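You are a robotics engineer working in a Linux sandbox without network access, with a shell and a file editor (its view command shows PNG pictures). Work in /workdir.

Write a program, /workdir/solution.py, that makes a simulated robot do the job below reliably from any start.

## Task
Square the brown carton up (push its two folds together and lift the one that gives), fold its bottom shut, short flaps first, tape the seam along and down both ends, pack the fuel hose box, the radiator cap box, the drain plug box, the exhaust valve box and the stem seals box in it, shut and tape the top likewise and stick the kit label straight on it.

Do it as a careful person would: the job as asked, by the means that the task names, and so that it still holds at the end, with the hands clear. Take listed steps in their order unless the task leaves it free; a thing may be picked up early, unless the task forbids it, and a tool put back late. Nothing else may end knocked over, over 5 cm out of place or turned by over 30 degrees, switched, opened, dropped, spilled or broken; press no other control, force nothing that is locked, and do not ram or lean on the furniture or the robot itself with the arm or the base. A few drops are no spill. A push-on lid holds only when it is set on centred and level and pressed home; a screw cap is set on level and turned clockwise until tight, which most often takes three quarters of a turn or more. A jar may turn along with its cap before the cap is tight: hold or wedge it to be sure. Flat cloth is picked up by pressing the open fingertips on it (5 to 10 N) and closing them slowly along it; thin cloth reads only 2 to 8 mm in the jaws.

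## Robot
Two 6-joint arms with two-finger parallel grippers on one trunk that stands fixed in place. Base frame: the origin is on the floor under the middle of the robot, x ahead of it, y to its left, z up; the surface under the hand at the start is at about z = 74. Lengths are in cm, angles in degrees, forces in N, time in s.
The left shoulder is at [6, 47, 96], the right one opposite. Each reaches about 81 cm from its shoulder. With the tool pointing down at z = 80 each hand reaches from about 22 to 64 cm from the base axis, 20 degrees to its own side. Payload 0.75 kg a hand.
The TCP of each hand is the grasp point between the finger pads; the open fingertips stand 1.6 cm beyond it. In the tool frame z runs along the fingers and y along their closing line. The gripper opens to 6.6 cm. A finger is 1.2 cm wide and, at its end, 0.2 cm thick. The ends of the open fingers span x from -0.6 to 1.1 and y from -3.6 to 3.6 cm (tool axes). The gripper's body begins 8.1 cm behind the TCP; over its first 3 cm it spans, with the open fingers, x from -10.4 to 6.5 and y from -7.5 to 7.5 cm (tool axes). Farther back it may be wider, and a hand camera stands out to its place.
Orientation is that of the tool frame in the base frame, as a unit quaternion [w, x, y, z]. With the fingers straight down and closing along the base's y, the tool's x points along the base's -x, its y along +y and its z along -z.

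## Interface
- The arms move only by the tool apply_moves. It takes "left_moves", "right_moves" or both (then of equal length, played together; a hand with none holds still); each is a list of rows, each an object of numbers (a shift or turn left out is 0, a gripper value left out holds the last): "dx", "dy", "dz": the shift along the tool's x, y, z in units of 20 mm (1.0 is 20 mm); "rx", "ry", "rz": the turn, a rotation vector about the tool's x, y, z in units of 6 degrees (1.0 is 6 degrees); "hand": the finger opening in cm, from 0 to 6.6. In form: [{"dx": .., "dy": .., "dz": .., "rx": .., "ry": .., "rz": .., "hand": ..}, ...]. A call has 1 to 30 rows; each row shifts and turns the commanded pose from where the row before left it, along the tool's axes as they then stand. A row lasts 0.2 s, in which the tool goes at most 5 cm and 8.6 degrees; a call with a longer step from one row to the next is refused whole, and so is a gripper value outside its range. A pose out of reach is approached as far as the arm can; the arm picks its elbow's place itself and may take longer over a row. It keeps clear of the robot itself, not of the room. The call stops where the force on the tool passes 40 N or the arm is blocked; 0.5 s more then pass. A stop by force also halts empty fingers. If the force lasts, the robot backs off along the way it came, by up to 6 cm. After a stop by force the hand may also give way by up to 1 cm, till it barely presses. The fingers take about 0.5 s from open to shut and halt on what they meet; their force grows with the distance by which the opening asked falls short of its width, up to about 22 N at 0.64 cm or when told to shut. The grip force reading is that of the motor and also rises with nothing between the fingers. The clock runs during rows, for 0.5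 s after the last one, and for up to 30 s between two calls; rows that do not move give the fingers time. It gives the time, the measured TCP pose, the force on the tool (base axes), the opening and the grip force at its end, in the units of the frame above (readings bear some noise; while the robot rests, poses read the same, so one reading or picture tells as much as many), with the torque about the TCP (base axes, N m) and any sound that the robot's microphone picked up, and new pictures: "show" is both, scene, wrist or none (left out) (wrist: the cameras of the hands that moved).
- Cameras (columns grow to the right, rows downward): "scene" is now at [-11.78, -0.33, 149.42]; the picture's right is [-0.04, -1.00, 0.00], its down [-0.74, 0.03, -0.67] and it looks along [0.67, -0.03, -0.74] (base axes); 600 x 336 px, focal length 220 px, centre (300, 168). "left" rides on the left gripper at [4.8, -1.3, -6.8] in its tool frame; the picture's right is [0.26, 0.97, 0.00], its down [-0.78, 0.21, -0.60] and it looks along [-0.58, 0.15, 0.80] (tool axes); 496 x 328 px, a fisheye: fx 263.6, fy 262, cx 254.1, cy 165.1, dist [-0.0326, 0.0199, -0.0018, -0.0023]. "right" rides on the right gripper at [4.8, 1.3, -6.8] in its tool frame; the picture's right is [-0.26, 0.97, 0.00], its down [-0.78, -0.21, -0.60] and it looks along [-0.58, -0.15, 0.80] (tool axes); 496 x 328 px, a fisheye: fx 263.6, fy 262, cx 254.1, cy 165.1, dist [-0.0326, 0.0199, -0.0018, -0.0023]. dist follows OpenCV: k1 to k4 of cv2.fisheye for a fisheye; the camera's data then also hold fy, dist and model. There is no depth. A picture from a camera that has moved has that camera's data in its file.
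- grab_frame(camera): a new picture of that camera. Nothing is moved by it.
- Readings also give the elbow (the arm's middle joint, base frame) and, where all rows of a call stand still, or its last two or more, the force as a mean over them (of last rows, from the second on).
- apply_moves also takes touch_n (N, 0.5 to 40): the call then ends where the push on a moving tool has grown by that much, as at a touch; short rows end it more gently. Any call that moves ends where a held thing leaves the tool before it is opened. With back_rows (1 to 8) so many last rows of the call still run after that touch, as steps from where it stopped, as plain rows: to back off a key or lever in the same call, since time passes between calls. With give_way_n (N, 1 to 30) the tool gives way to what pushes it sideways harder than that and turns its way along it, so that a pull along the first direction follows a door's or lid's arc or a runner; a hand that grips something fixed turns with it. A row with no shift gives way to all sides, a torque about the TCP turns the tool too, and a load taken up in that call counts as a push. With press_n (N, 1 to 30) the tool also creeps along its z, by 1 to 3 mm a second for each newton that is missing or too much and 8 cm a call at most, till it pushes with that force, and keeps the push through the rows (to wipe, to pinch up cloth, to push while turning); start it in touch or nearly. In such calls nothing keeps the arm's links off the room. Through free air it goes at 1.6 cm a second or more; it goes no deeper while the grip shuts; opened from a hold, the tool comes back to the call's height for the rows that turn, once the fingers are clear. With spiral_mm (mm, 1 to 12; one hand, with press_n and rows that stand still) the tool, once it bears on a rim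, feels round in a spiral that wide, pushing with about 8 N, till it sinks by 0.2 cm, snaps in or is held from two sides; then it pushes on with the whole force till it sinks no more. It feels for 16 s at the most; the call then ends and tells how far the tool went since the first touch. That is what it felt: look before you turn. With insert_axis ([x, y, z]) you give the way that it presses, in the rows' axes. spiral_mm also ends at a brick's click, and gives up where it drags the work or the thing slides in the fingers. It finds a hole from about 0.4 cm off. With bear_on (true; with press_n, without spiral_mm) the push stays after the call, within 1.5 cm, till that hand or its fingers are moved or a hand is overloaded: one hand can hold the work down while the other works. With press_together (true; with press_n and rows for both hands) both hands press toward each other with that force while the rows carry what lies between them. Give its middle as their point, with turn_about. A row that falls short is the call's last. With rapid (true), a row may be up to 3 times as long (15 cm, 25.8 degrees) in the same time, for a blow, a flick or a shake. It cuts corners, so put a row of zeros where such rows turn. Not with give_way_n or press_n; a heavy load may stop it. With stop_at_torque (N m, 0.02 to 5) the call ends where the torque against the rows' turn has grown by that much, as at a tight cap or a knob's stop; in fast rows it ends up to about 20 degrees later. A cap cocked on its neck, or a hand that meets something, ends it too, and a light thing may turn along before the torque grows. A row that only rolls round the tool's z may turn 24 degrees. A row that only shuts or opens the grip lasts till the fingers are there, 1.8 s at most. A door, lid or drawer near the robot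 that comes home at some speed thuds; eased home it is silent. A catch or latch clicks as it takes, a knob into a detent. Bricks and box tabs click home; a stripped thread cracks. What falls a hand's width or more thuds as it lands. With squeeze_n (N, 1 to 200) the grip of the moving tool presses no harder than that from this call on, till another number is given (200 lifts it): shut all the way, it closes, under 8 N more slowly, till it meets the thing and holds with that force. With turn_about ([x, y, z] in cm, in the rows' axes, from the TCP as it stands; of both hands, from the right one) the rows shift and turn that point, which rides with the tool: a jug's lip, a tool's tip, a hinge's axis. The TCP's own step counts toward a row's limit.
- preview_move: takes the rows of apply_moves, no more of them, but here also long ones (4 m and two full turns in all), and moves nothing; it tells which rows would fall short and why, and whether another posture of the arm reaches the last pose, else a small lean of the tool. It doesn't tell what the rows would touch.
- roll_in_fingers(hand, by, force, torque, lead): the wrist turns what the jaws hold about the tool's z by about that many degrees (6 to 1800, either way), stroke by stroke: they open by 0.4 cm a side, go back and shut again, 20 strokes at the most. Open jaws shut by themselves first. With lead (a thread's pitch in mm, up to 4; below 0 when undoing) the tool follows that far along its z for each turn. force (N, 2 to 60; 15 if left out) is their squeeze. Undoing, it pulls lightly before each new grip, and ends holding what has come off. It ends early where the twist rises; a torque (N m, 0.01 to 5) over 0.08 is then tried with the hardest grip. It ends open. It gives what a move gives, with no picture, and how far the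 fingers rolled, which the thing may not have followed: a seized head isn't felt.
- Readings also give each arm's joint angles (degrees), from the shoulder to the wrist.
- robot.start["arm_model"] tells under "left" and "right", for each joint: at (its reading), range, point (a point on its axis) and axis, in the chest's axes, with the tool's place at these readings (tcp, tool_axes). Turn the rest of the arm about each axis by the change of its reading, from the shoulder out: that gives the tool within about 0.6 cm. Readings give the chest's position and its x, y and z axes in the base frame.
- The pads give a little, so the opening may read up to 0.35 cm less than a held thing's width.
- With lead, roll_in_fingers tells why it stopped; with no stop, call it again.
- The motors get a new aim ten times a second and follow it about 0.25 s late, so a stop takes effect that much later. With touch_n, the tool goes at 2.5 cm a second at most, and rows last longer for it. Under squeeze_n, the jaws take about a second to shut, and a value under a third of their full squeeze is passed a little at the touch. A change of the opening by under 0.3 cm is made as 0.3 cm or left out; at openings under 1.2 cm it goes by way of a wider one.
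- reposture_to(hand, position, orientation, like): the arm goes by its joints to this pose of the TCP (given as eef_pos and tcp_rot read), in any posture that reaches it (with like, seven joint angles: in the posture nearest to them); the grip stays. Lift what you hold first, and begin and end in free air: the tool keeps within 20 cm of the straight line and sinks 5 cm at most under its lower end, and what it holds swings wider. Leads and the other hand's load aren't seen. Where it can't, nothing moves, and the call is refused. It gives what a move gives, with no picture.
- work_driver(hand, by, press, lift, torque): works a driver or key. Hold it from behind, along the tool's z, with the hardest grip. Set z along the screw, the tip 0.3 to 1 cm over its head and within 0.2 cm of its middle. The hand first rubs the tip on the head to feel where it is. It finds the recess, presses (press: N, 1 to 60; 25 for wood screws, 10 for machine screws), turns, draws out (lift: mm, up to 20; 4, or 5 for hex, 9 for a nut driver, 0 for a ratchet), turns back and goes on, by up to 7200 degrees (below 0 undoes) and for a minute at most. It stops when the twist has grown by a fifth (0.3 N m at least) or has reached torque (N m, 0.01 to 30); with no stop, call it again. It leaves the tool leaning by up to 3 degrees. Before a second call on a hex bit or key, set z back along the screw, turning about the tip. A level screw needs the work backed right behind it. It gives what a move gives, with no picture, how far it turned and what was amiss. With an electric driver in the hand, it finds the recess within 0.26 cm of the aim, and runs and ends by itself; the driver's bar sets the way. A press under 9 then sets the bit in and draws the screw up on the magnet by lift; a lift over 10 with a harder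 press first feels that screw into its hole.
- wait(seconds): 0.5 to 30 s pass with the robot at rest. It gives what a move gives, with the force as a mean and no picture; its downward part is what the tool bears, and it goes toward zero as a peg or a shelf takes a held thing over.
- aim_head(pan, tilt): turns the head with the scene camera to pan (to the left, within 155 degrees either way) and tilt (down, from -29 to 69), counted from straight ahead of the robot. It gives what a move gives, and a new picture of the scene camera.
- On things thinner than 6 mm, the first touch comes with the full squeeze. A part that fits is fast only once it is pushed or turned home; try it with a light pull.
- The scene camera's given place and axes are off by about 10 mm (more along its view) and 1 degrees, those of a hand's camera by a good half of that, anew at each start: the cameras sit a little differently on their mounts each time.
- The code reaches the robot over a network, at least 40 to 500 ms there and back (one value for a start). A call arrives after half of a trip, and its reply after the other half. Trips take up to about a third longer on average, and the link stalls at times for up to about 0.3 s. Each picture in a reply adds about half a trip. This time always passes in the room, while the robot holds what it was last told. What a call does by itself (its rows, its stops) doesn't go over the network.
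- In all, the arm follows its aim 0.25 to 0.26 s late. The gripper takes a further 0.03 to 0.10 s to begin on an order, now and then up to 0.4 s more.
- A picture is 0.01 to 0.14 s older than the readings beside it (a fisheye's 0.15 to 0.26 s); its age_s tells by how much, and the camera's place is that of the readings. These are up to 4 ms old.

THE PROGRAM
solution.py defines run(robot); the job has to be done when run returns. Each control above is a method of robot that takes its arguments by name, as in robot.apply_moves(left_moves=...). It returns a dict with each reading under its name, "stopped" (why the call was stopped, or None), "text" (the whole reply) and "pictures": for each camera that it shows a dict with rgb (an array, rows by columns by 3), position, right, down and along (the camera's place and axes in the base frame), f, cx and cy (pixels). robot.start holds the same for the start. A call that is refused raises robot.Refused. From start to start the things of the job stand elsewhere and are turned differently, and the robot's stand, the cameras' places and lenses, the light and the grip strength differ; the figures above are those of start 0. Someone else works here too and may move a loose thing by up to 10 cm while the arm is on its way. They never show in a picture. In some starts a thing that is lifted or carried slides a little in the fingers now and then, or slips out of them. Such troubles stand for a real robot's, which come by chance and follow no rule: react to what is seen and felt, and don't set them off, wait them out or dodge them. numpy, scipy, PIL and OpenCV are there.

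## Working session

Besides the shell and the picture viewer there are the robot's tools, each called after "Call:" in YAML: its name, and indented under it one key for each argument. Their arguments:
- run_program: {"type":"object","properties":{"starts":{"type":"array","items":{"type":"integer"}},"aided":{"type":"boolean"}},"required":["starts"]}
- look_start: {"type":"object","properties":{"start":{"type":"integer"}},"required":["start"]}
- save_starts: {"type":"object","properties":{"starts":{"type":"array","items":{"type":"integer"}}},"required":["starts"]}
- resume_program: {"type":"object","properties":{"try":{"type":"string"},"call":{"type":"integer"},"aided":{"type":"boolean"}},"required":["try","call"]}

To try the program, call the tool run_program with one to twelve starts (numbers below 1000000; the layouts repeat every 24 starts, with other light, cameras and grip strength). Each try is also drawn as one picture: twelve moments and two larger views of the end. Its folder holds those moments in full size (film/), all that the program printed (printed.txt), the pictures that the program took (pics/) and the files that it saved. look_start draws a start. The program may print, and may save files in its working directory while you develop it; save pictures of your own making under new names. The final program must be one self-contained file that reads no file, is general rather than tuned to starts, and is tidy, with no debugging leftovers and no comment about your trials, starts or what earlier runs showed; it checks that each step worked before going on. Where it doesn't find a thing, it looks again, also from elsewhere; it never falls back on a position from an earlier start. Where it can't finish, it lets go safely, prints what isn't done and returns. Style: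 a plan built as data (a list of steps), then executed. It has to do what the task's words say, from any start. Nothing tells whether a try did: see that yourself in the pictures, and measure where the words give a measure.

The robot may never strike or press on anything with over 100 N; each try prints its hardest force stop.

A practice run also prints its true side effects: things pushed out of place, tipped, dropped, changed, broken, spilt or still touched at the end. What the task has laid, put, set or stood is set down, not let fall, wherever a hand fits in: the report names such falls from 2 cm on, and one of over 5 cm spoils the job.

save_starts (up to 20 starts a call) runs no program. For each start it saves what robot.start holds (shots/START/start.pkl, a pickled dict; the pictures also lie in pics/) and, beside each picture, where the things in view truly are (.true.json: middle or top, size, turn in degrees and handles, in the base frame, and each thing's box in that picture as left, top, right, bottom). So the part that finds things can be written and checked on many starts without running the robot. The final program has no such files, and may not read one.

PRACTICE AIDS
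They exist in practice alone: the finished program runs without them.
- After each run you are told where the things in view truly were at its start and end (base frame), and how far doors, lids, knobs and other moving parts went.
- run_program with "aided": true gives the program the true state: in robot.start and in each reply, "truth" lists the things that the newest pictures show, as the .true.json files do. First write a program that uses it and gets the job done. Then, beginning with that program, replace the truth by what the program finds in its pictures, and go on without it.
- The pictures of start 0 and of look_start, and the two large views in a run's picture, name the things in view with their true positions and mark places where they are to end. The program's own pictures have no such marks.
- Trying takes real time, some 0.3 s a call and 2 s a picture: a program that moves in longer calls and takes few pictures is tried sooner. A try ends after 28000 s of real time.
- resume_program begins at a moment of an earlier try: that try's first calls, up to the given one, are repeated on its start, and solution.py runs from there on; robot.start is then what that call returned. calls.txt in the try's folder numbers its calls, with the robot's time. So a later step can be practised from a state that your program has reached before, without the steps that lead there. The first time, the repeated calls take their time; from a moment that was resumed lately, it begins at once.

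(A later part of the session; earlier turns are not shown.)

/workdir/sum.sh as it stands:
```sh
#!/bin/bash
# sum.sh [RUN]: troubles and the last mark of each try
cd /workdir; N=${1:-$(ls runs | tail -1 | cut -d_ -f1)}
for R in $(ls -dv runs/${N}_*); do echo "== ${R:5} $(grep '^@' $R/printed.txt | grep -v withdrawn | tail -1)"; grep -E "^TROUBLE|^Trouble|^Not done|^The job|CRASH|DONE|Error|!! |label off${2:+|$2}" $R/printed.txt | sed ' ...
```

Call:
run_program:
  starts: [1,7,2,3,4,5]
  aided: true

```text
start 1: the program ran to its end; ended at 1000 s after 564 calls; force stops 0; side effects: none; picture: runs/108_start1/film.png
truly, at the start (base frame, cm): fuel hose box middle [43.6, 32.1, 76.0], turned -37.0 degrees; brown carton inside top [41.0, -3.5, 82.8], turned -104.0 degrees; radiator cap box middle [38.1, 45.1, 76.0], turned 112.0 degrees; drain plug box middle [34.7, 22.9, 75.3], turned 1.0 degrees; exhaust valve box middle [52.3, 15.8, 75.4], turned 106.0 degrees; stem seals box middle [31.3, 31.8, 75.1], turned 11.0 degrees; kit label middle [55.9, -44.1, 81.5], turned -66.0 degrees; brown carton back wall middle [41.4, -21.1, 75.2], turned to 178.0 degrees (shut 90.0, open 0.0); brown carton back bottom flap middle [32.2, -18.8, 75.2], turned to 0.0 degrees (shut 90.0, open 0.0); brown carton front bottom flap middle [36.3, -2.3, 74.2], turned to 0.0 degrees (shut 90.0, open 0.0); brown carton back top flap middle [50.5, -23.3, 75.2], turned to 0.0 degrees (shut 90.0, open 0.0); brown carton left wall middle [46.2, -1.1, 74.9], turned to 2.0 degrees (shut 90.0, open 0.0); brown carton left bottom flap middle [37.5, 1.0, 74.9], turned to 0.0 degrees (shut 90.0, open 0.0); brown carton front top flap middle [54.5, -6.8, 74.2], turned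 to 0.0 degrees (shut 90.0, open 0.0); brown carton left top flap middle [54.9, -3.3, 74.9], turned to 0.0 degrees (shut 90.0, open 0.0); red tape gun middle [37.1, -47.2, 76.9], turned 70.0 degrees
truly, at the end (base frame, cm): brown carton middle [31.4, -13.8, 87.6], turned -29.0 degrees; fuel hose box middle [50.1, 55.4, 76.0], turned 0.0 degrees; brown carton inside top [35.6, -6.2, 92.1], turned -29.0 degrees; radiator cap box middle [38.1, 45.1, 76.0], turned 112.0 degrees; drain plug box middle [50.2, 43.6, 75.3], turned -1.0 degrees; exhaust valve box middle [32.6, 55.8, 75.4], turned -179.0 degrees; stem seals box middle [28.3, 37.4, 75.1], turned 89.0 degrees; kit label middle [55.9, -44.1, 81.5], turned -66.0 degrees; brown carton front bottom flap middle [33.5, -10.0, 92.7], turned to 90.4 degrees (shut 90.0, open 0.0); brown carton front top flap middle [31.5, -13.7, 78.3], turned to 1.4 degrees (shut 90.0, open 0.0); brown carton left bottom flap middle [28.9, -2.7, 91.7], turned to 98.1 degrees (shut 90.0, open 0.0); brown carton back bottom flap middle [38.3, -2.7, 92.7], turned to 90.4 degrees (shut 90.0, open 0.0); brown carton back wall middle [40.3, 1.1, 87.6], turned to 92.2 degrees (shut 90.0, open 0.0); brown carton left wall middle [25.2, -0.4, 87.6], turned to 87.8 degrees (shut 90.0, open 0.0); red tape gun middle [44.6, -57.9, 76.7], turned 111.0 degrees; label feeder middle [58.3, -43.0, 77.7], turned -66.0 degrees
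truly, parts that move: brown carton back wall turns from 90 (shut) to 0 (open) degrees: 178 at the start, 68.1 to 178 on the way, 92.2 at the end; brown carton back bottom flap turns from 90 (shut) to 0 (open) degrees: 0 at the start, -4.8 to 90.4 on the way, 90.4 at the end; brown carton front bottom flap turns from 90 (shut) to 0 (open) degrees: 0 at the start, -1.4 to 90.5 on the way, 90.4 at the end; brown carton back top flap turns from 90 (shut) to 0 (open) degrees: 0 at the start, -5.3 to 2.2 on the way, -3.8 at the end; brown carton left wall turns from 90 (shut) to 0 (open) degrees: 2 at the start, 2 to 111.9 on the way, 87.8 at the end; brown carton left bottom flap turns from 90 (shut) to 0 (open) degrees: 0 at the start, -10.6 to 167.3 on the way, 98.1 at the end; brown carton front top flap turns from 90 (shut) to 0 (open) degrees: 0 at the start, -0.9 to 7.5 on the way, 1.4 at the end; brown carton left top flap turns from 90 (shut) to 0 (open) degrees: 0 at the start, -0.1 to 0 on the way, -0.1 at the end

start 7: the program ran to its end; ended at 354 s after 174 calls; force stops 0; side effects: none; picture: runs/108_start7/film.png
truly, at the start (base frame, cm): brown carton middle [38.3, 6.0, 74.2], turned -65.0 degrees; fuel hose box middle [57.3, 24.3, 76.0], turned -76.0 degrees; brown carton inside top [34.3, 4.1, 82.8], turned -65.0 degrees; radiator cap box middle [27.1, 52.5, 76.0], turned 109.0 degrees; drain plug box middle [27.7, 25.7, 75.3], turned 114.0 degrees; exhaust valve box middle [38.4, 26.0, 75.4], turned -146.0 degrees; stem seals box middle [38.4, 38.0, 75.1], turned -105.0 degrees; kit label middle [66.3, -35.4, 81.5], turned -119.0 degrees; brown carton back bottom flap middle [37.0, -13.4, 75.2], turned to 0.0 degrees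 (shut 90.0, open 0.0); brown carton front bottom flap middle [29.8, 2.0, 74.2], turned to 0.0 degrees (shut 90.0, open 0.0); brown carton left bottom flap middle [28.7, 5.4, 74.9], turned to 0.0 degrees (shut 90.0, open 0.0); brown carton back wall middle [45.5, -9.4, 75.2], turned to 178.0 degrees (shut 90.0, open 0.0); brown carton left wall middle [36.8, 9.2, 74.9], turned to 2.0 degrees (shut 90.0, open 0.0); brown carton back top flap middle [54.0, -5.4, 75.2], turned to 0.0 degrees (shut 90.0, open 0.0); brown carton front top flap middle [46.8, 10.0, 74.2], turned to 0.0 degrees (shut 90.0, open 0.0); brown carton left top flap middle [45.0, 13.0, 74.9], turned to 0.0 degrees (shut 90.0, open 0.0)
truly, at the end (base frame, cm): brown carton middle [44.1, 12.3, 74.2], turned -91.0 degrees; fuel hose box middle [44.9, 63.6, 76.0], turned -91.0 degrees; brown carton inside top [39.6, 12.4, 82.8], turned -91.0 degrees; radiator cap box middle [27.1, 52.5, 76.0], turned 109.0 degrees; drain plug box middle [30.9, 67.7, 75.3], turned 179.0 degrees; exhaust valve box middle [58.8, 65.5, 75.4], turned 179.0 degrees; stem seals box middle [38.4, 38.0, 75.1], turned -105.0 degrees; kit label middle [66.3, -35.4, 81.5], turned -119.0 degrees; brown carton left bottom flap middle [35.1, 16.9, 78.3], turned to 0.0 degrees (shut 90.0, open 0.0); red tape gun middle [43.1, -41.7, 76.9], turned 91.0 degrees; brown carton left wall middle [44.1, 16.8, 78.3], turned to 26.3 degrees (shut 90.0, open 0.0); brown carton front bottom flap middle [34.7, 12.4, 74.2], turned to 0.1 degrees (shut 90.0, open 0.0); brown carton left top flap middle [53.1, 16.7, 78.3], turned to 0.0 degrees (shut 90.0, open 0.0); brown carton right bottom flap middle [34.8, -7.3, 78.0], turned to -0.0 degrees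 (shut 90.0, open 0.0); brown carton back bottom flap middle [34.5, -2.8, 82.1], turned to 0.0 degrees (shut 90.0, open 0.0); brown carton right wall middle [43.8, -7.4, 78.0], turned to 26.3 degrees (shut 90.0, open 0.0)
truly, parts that move: brown carton back bottom flap turns from 90 (shut) to 0 (open) degrees: 0 at the start, 0 to 0 on the way, 0 at the end; brown carton front bottom flap turns from 90 (shut) to 0 (open) degrees: 0 at the start, 0 to 0.1 on the way, 0.1 at the end; brown carton left bottom flap turns from 90 (shut) to 0 (open) degrees: 0 at the start, 0 to 0 on the way, 0 at the end; brown carton back wall turns from 90 (shut) to 0 (open) degrees: 178 at the start, 79.4 to 178 on the way, 153.7 at the end; brown carton left wall turns from 90 (shut) to 0 (open) degrees: 2 at the start, 2 to 100.6 on the way, 26.3 at the end; brown carton back top flap turns from 90 (shut) to 0 (open) degrees: 0 at the start, 0 to 0 on the way, 0 at the end; brown carton front top flap turns from 90 (shut) to 0 (open) degrees: 0 at the start, 0 to 0.1 on the way, 0.1 at the end; brown carton left top flap turns from 90 (shut) to 0 (open) degrees: 0 at the start, 0 to 0 on the way, 0 at the end

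start 2: the program ran to its end; ended at 1390 s after 767 calls; force stops 0; side effects: none; picture: runs/108_start2/film.png
truly, at the start (base frame, cm): brown carton middle [47.2, 3.3, 74.2], turned -96.0 degrees; fuel hose box middle [49.7, 32.6, 76.0], turned -1.0 degrees; brown carton inside top [42.7, 3.8, 82.8], turned -96.0 degrees; radiator cap box middle [42.2, 21.4, 76.0], turned -96.0 degrees; drain plug box middle [32.1, 23.6, 75.3], turned -151.0 degrees; exhaust valve box middle [61.5, 33.3, 75.4], turned -142.0 degrees; stem seals box middle [51.0, 25.0, 75.1], turned 68.0 degrees; kit label middle [58.5, -45.5, 81.5], turned -90.0 degrees; brown carton back bottom flap middle [36.0, -12.6, 75.2], turned to 0.0 degrees (shut 90.0, open 0.0); brown carton back wall middle [45.3, -13.6, 75.2], turned to 178.0 degrees (shut 90.0, open 0.0); brown carton front bottom flap middle [37.8, 4.3, 74.2], turned to 0.0 degrees (shut 90.0, open 0.0); brown carton left bottom flap middle [38.6, 7.8, 74.9], turned to 0.0 degrees (shut 90.0, open 0.0); brown carton left wall middle [47.5, 6.8, 74.9], turned to 2.0 degrees (shut 90.0, open 0.0); brown carton back top flap middle [54.6, -14.6, 75.2], turned to 0.0 degrees (shut 90.0, open 0.0); brown carton left top flap middle [56.5, 5.8, 74.9], turned to 0.0 degrees (shut 90.0, open 0.0); brown carton front top flap middle [56.5, 2.2, 74.2], turned to 0.0 degrees (shut 90.0, open 0.0)
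truly, at the end (base frame, cm): brown carton middle [40.6, 1.6, 79.2], turned -36.0 degrees; kit label middle [58.5, -45.5, 81.5], turned -90.0 degrees; red tape gun middle [35.1, -44.8, 76.9], turned 90.0 degrees; brown carton back top flap middle [33.2, -9.2, 84.3], turned to 90.1 degrees (shut 90.0, open 0.0); brown carton back wall middle [30.7, -12.7, 79.2], turned to 91.2 degrees (shut 90.0, open 0.0); brown carton right wall middle [45.5, -12.7, 79.2], turned to 88.8 degrees (shut 90.0, open 0.0); brown carton front top flap middle [38.0, -1.9, 84.3], turned to 90.2 degrees (shut 90.0, open 0.0); brown carton left top flap middle [29.3, -0.9, 83.9], turned to 89.9 degrees (shut 90.0, open 0.0); brown carton left wall middle [25.7, 1.6, 79.2], turned to 88.8 degrees (shut 90.0, open 0.0); label feeder middle [61.1, -45.5, 77.7], turned -90.0 degrees
truly, parts that move: brown carton back bottom flap turns from 90 (shut) to 0 (open) degrees: 0 at the start, -5.8 to 90.9 on the way, 90.1 at the end; brown carton back wall turns from 90 (shut) to 0 (open) degrees: 178 at the start, 74.6 to 178 on the way, 91.2 at the end; brown carton front bottom flap turns from 90 (shut) to 0 (open) degrees: 0 at the start, -1.5 to 91.1 on the way, 90 at the end; brown carton left bottom flap turns from 90 (shut) to 0 (open) degrees: 0 at the start, -10.8 to 167.3 on the way, 89.7 at the end; brown carton left wall turns from 90 (shut) to 0 (open) degrees: 2 at the start, 2 to 105.4 on the way, 88.8 at the end; brown carton back top flap turns from 90 (shut) to 0 (open) degrees: 0 at the start, -56.1 to 90.4 on the way, 90.1 at the end; brown carton left top flap turns from 90 (shut) to 0 (open) degrees: 0 at the start, -72.8 to 95.9 on the way, 89.9 at the end; brown carton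 front top flap turns from 90 (shut) to 0 (open) degrees: 0 at the start, -54.7 to 90.3 on the way, 90.2 at the end

start 3: the program ran to its end; ended at 1910 s after 1016 calls; force stops 0; side effects: none; picture: runs/108_start3/film.png
truly, at the start (base frame, cm): brown carton middle [38.8, 0.4, 74.2], turned -76.0 degrees; fuel hose box middle [40.0, 21.4, 76.0], turned -174.0 degrees; brown carton inside top [34.5, -0.7, 82.8], turned -76.0 degrees; radiator cap box middle [31.7, 35.6, 76.0], turned 22.0 degrees; drain plug box middle [61.4, 11.3, 75.3], turned 73.0 degrees; exhaust valve box middle [54.6, 27.9, 75.4], turned 59.0 degrees; stem seals box middle [44.1, 43.0, 75.1], turned -155.0 degrees; kit label middle [48.5, -48.3, 81.5], turned -82.0 degrees; brown carton front bottom flap middle [29.7, -1.8, 74.2], turned to 0.0 degrees (shut 90.0, open 0.0); brown carton left bottom flap middle [29.2, 1.7, 74.9], turned to 0.0 degrees (shut 90.0, open 0.0); brown carton back bottom flap middle [33.8, -18.3, 75.2], turned to 0.0 degrees (shut 90.0, open 0.0); brown carton back wall middle [42.9, -16.1, 75.2], turned to 178.0 degrees (shut 90.0, open 0.0); brown carton left wall middle [37.9, 3.8, 74.9], turned to 2.0 degrees (shut 90.0, open 0.0); brown carton front top flap middle [47.9, 2.7, 74.2], turned to 0.0 degrees (shut 90.0, open 0.0); brown carton left top flap middle [46.7, 6.0, 74.9], turned to 0.0 degrees (shut 90.0, open 0.0); brown carton back top flap middle [52.0, -13.8, 75.2], turned to 0.0 degrees (shut 90.0, open 0.0)
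truly, at the end (base frame, cm): brown carton middle [39.8, -0.3, 79.2], turned -40.0 degrees; kit label middle [31.8, -35.7, 95.5], turned -32.0 degrees; brown carton back top flap middle [32.0, -10.7, 84.3], turned to 89.7 degrees (shut 90.0, open 0.0); brown carton right top flap middle [40.5, -12.3, 83.5], turned to 95.3 degrees (shut 90.0, open 0.0); brown carton back wall middle [29.2, -14.0, 79.2], turned to 92.2 degrees (shut 90.0, open 0.0); red tape gun middle [32.3, -51.9, 76.9], turned 97.0 degrees; brown carton right wall middle [43.9, -15.0, 79.2], turned to 87.8 degrees (shut 90.0, open 0.0); brown carton front top flap middle [37.1, -3.6, 84.3], turned to 90.1 degrees (shut 90.0, open 0.0); label feeder middle [51.0, -48.0, 77.7], turned -82.0 degrees; brown carton left top flap middle [28.6, -2.0, 83.9], turned to 89.8 degrees (shut 90.0, open 0.0); brown carton left wall middle [25.1, 0.6, 79.2], turned to 87.8 degrees (shut 90.0, open 0.0); leaflet middle [68.2, -16.6, 87.3], turned -88.0 degrees
truly, parts that move: brown carton front bottom flap turns from 90 (shut) to 0 (open) degrees: 0 at the start, -1.4 to 90.8 on the way, 90.1 at the end; brown carton left bottom flap turns from 90 (shut) to 0 (open) degrees: 0 at the start, -10.1 to 166.4 on the way, 89.9 at the end; brown carton back bottom flap turns from 90 (shut) to 0 (open) degrees: 0 at the start, -5 to 90.8 on the way, 90.3 at the end; brown carton back wall turns from 90 (shut) to 0 (open) degrees: 178 at the start, 74.5 to 178 on the way, 92.2 at the end; brown carton left wall turns from 90 (shut) to 0 (open) degrees: 2 at the start, 2 to 105.5 on the way, 87.8 at the end; brown carton front top flap turns from 90 (shut) to 0 (open) degrees: 0 at the start, -54.4 to 90.3 on the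 way, 90.1 at the end; brown carton left top flap turns from 90 (shut) to 0 (open) degrees: 0 at the start, -59.3 to 95.6 on the way, 89.8 at the end; brown carton back top flap turns from 90 (shut) to 0 (open) degrees: 0 at the start, -57.5 to 90.4 on the way, 89.7 at the end

start 4: the program ran to its end; ended at 590 s after 308 calls; force stops 0; side effects: none; picture: runs/108_start4/film.png
truly, at the start (base frame, cm): fuel hose box middle [49.8, 21.7, 76.0], turned 117.0 degrees; brown carton inside top [42.7, 2.9, 82.8], turned -106.0 degrees; radiator cap box middle [39.6, 21.4, 76.0], turned 63.0 degrees; drain plug box middle [28.7, 20.7, 75.3], turned 23.0 degrees; exhaust valve box middle [53.4, 35.7, 75.4], turned 96.0 degrees; stem seals box middle [42.4, 34.3, 75.1], turned 178.0 degrees; kit label middle [53.3, -44.9, 81.5], turned -81.0 degrees; brown carton back bottom flap middle [33.4, -12.2, 75.2], turned to 0.0 degrees (shut 90.0, open 0.0); brown carton back wall middle [42.4, -14.7, 75.2], turned to 178.0 degrees (shut 90.0, open 0.0); brown carton front bottom flap middle [38.0, 4.2, 74.2], turned to 0.0 degrees (shut 90.0, open 0.0); brown carton left bottom flap middle [39.3, 7.5, 74.9], turned to 0.0 degrees (shut 90.0, open 0.0); brown carton left wall middle [48.0, 5.0, 74.9], turned to 2.0 degrees (shut 90.0, open 0.0); brown carton back top flap middle [51.4, -17.3, 75.2], turned to 0.0 degrees (shut 90.0, open 0.0); brown carton front top flap middle [56.0, -0.9, 74.2], turned to 0.0 degrees (shut 90.0, open 0.0); brown carton left top flap middle [56.6, 2.6, 74.9], turned to 0.0 degrees (shut 90.0, open 0.0); red tape gun middle [35.9, -42.2, 76.9], turned 67.0 degrees
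truly, at the end (base frame, cm): brown carton middle [30.2, -16.3, 87.6], turned -71.0 degrees; fuel hose box middle [33.6, 60.3, 76.0], turned -180.0 degrees; brown carton inside top [38.4, -13.4, 92.1], turned -71.0 degrees; radiator cap box middle [59.4, 60.4, 76.0], turned 90.0 degrees; drain plug box middle [47.2, 62.4, 75.3], turned 0.0 degrees; exhaust valve box middle [33.8, 50.4, 75.4], turned 180.0 degrees; stem seals box middle [42.4, 34.3, 75.1], turned 178.0 degrees; kit label middle [53.3, -44.9, 81.5], turned -81.0 degrees; brown carton right bottom flap middle [41.3, -21.1, 92.2], turned to 91.7 degrees (shut 90.0, open 0.0); brown carton front bottom flap middle [33.5, -15.1, 95.3], turned to 53.5 degrees (shut 90.0, open 0.0); brown carton right wall middle [42.5, -25.2, 87.6], turned to 87.7 degrees (shut 90.0, open 0.0); brown carton back bottom flap middle [43.7, -12.2, 95.5], turned to 49.2 degrees (shut 90.0, open 0.0); brown carton right top flap middle [42.5, -25.2, 78.7], turned to 0.6 degrees (shut 90.0, open 0.0); brown carton left bottom flap middle [35.8, -6.3, 91.9], turned to 96.1 degrees (shut 90.0, open 0.0); brown carton front top flap middle [30.2, -16.3, 78.3], turned to -0.2 degrees (shut 90.0, open 0.0); brown carton back wall middle [46.8, -11.2, 87.6], turned to 92.3 degrees (shut 90.0, open 0.0)
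truly, parts that move: brown carton back bottom flap turns from 90 (shut) to 0 (open) degrees: 0 at the start, -4.9 to 90.4 on the way, 49.2 at the end; brown carton back wall turns from 90 (shut) to 0 (open) degrees: 178 at the start, 66 to 178 on the way, 92.3 at the end; brown carton front bottom flap turns from 90 (shut) to 0 (open) degrees: 0 at the start, -2.1 to 90.5 on the way, 53.5 at the end; brown carton left bottom flap turns from 90 (shut) to 0 (open) degrees: 0 at the start, -11.1 to 165.4 on the way, 96.1 at the end; brown carton left wall turns from 90 (shut) to 0 (open) degrees: 2 at the start, 2 to 114 on the way, 87.7 at the end; brown carton back top flap turns from 90 (shut) to 0 (open) degrees: 0 at the start, -1.1 to 1.8 on the way, 1.7 at the end; brown carton front top flap turns from 90 (shut) to 0 (open) degrees: 0 at the start, -1.9 to 7.6 on the way, -0.2 at the end; brown carton left top flap turns from 90 (shut) to 0 (open) degrees: 0 at the start, 0 to 0 on the way, -0 at the end

start 5: the program ran to its end; ended at 1325 s after 761 calls; force stops 0; side effects: kit carton front top is still touched; kit tape gun is still touched; picture: runs/108_start5/film.png
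truly, at the start (base frame, cm): brown carton middle [38.5, 8.5, 74.2], turned -90.0 degrees; fuel hose box middle [31.5, 28.2, 76.0], turned 21.0 degrees; brown carton inside top [34.0, 8.5, 82.8], turned -90.0 degrees; radiator cap box middle [42.8, 32.2, 76.0], turned 180.0 degrees; drain plug box middle [57.0, 28.3, 75.3], turned -42.0 degrees; exhaust valve box middle [46.1, 44.4, 75.4], turned -96.0 degrees; stem seals box middle [26.6, 38.4, 75.1], turned 62.0 degrees; kit label middle [53.5, -40.5, 81.5], turned -90.0 degrees; brown carton back bottom flap middle [29.1, -8.5, 75.2], turned to 0.0 degrees (shut 90.0, open 0.0); brown carton back wall middle [38.5, -8.5, 75.2], turned to 178.0 degrees (shut 90.0, open 0.0); brown carton front bottom flap middle [29.1, 8.5, 74.2], turned to 0.0 degrees (shut 90.0, open 0.0); brown carton left bottom flap middle [29.5, 12.0, 74.9], turned to 0.0 degrees (shut 90.0, open 0.0); brown carton left wall middle [38.5, 12.0, 74.9], turned to 2.0 degrees (shut 90.0, open 0.0); brown carton back top flap middle [47.9, -8.5, 75.2], turned to 0.0 degrees (shut 90.0, open 0.0); brown carton front top flap middle [47.9, 8.5, 74.2], turned to 0.0 degrees (shut 90.0, open 0.0); brown carton left top flap middle [47.5, 12.0, 74.9], turned to 0.0 degrees (shut 90.0, open 0.0)
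truly, at the end (base frame, cm): brown carton middle [41.5, 2.8, 79.2], turned -39.0 degrees; kit label middle [53.5, -40.5, 81.5], turned -90.0 degrees; brown carton front top flap middle [38.7, -0.6, 84.3], turned to 90.2 degrees (shut 90.0, open 0.0); red tape gun middle [29.4, 1.3, 102.3], turned -104.0 degrees; brown carton right top flap middle [42.2, -9.2, 83.9], turned to 90.0 degrees (shut 90.0, open 0.0); brown carton left top flap middle [30.2, 1.0, 83.9], turned to 90.0 degrees (shut 90.0, open 0.0); brown carton back top flap middle [33.7, -7.7, 84.3], turned to 90.2 degrees (shut 90.0, open 0.0); brown carton front bottom flap middle [38.7, -0.6, 74.2], turned to 90.0 degrees (shut 90.0, open 0.0); brown carton right wall middle [45.6, -11.9, 79.2], turned to 87.9 degrees (shut 90.0, open 0.0); brown carton left wall middle [26.8, 3.6, 79.2], turned to 87.9 degrees (shut 90.0, open 0.0); brown carton back wall middle [30.9, -11.0, 79.2], turned to 92.1 degrees (shut 90.0, open 0.0); leaflet middle [73.9, 0.0, 87.3], turned -90.0 degrees
truly, parts that move: brown carton back bottom flap turns from 90 (shut) to 0 (open) degrees: 0 at the start, -4.8 to 90.4 on the way, 90 at the end; brown carton back wall turns from 90 (shut) to 0 (open) degrees: 178 at the start, 71.1 to 178 on the way, 92.1 at the end; brown carton front bottom flap turns from 90 (shut) to 0 (open) degrees: 0 at the start, -1.4 to 90.5 on the way, 90 at the end; brown carton left bottom flap turns from 90 (shut) to 0 (open) degrees: 0 at the start, -10.1 to 167.3 on the way, 89.8 at the end; brown carton left wall turns from 90 (shut) to 0 (open) degrees: 2 at the start, 2 to 108.9 on the way, 87.9 at the end; brown carton back top flap turns from 90 (shut) to 0 (open) degrees: 0 at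 the start, -59.9 to 90.3 on the way, 90.2 at the end; brown carton front top flap turns from 90 (shut) to 0 (open) degrees: 0 at the start, -58.5 to 90.3 on the way, 90.2 at the end; brown carton left top flap turns from 90 (shut) to 0 (open) degrees: 0 at the start, -63 to 99.6 on the way, 90 at the end
```

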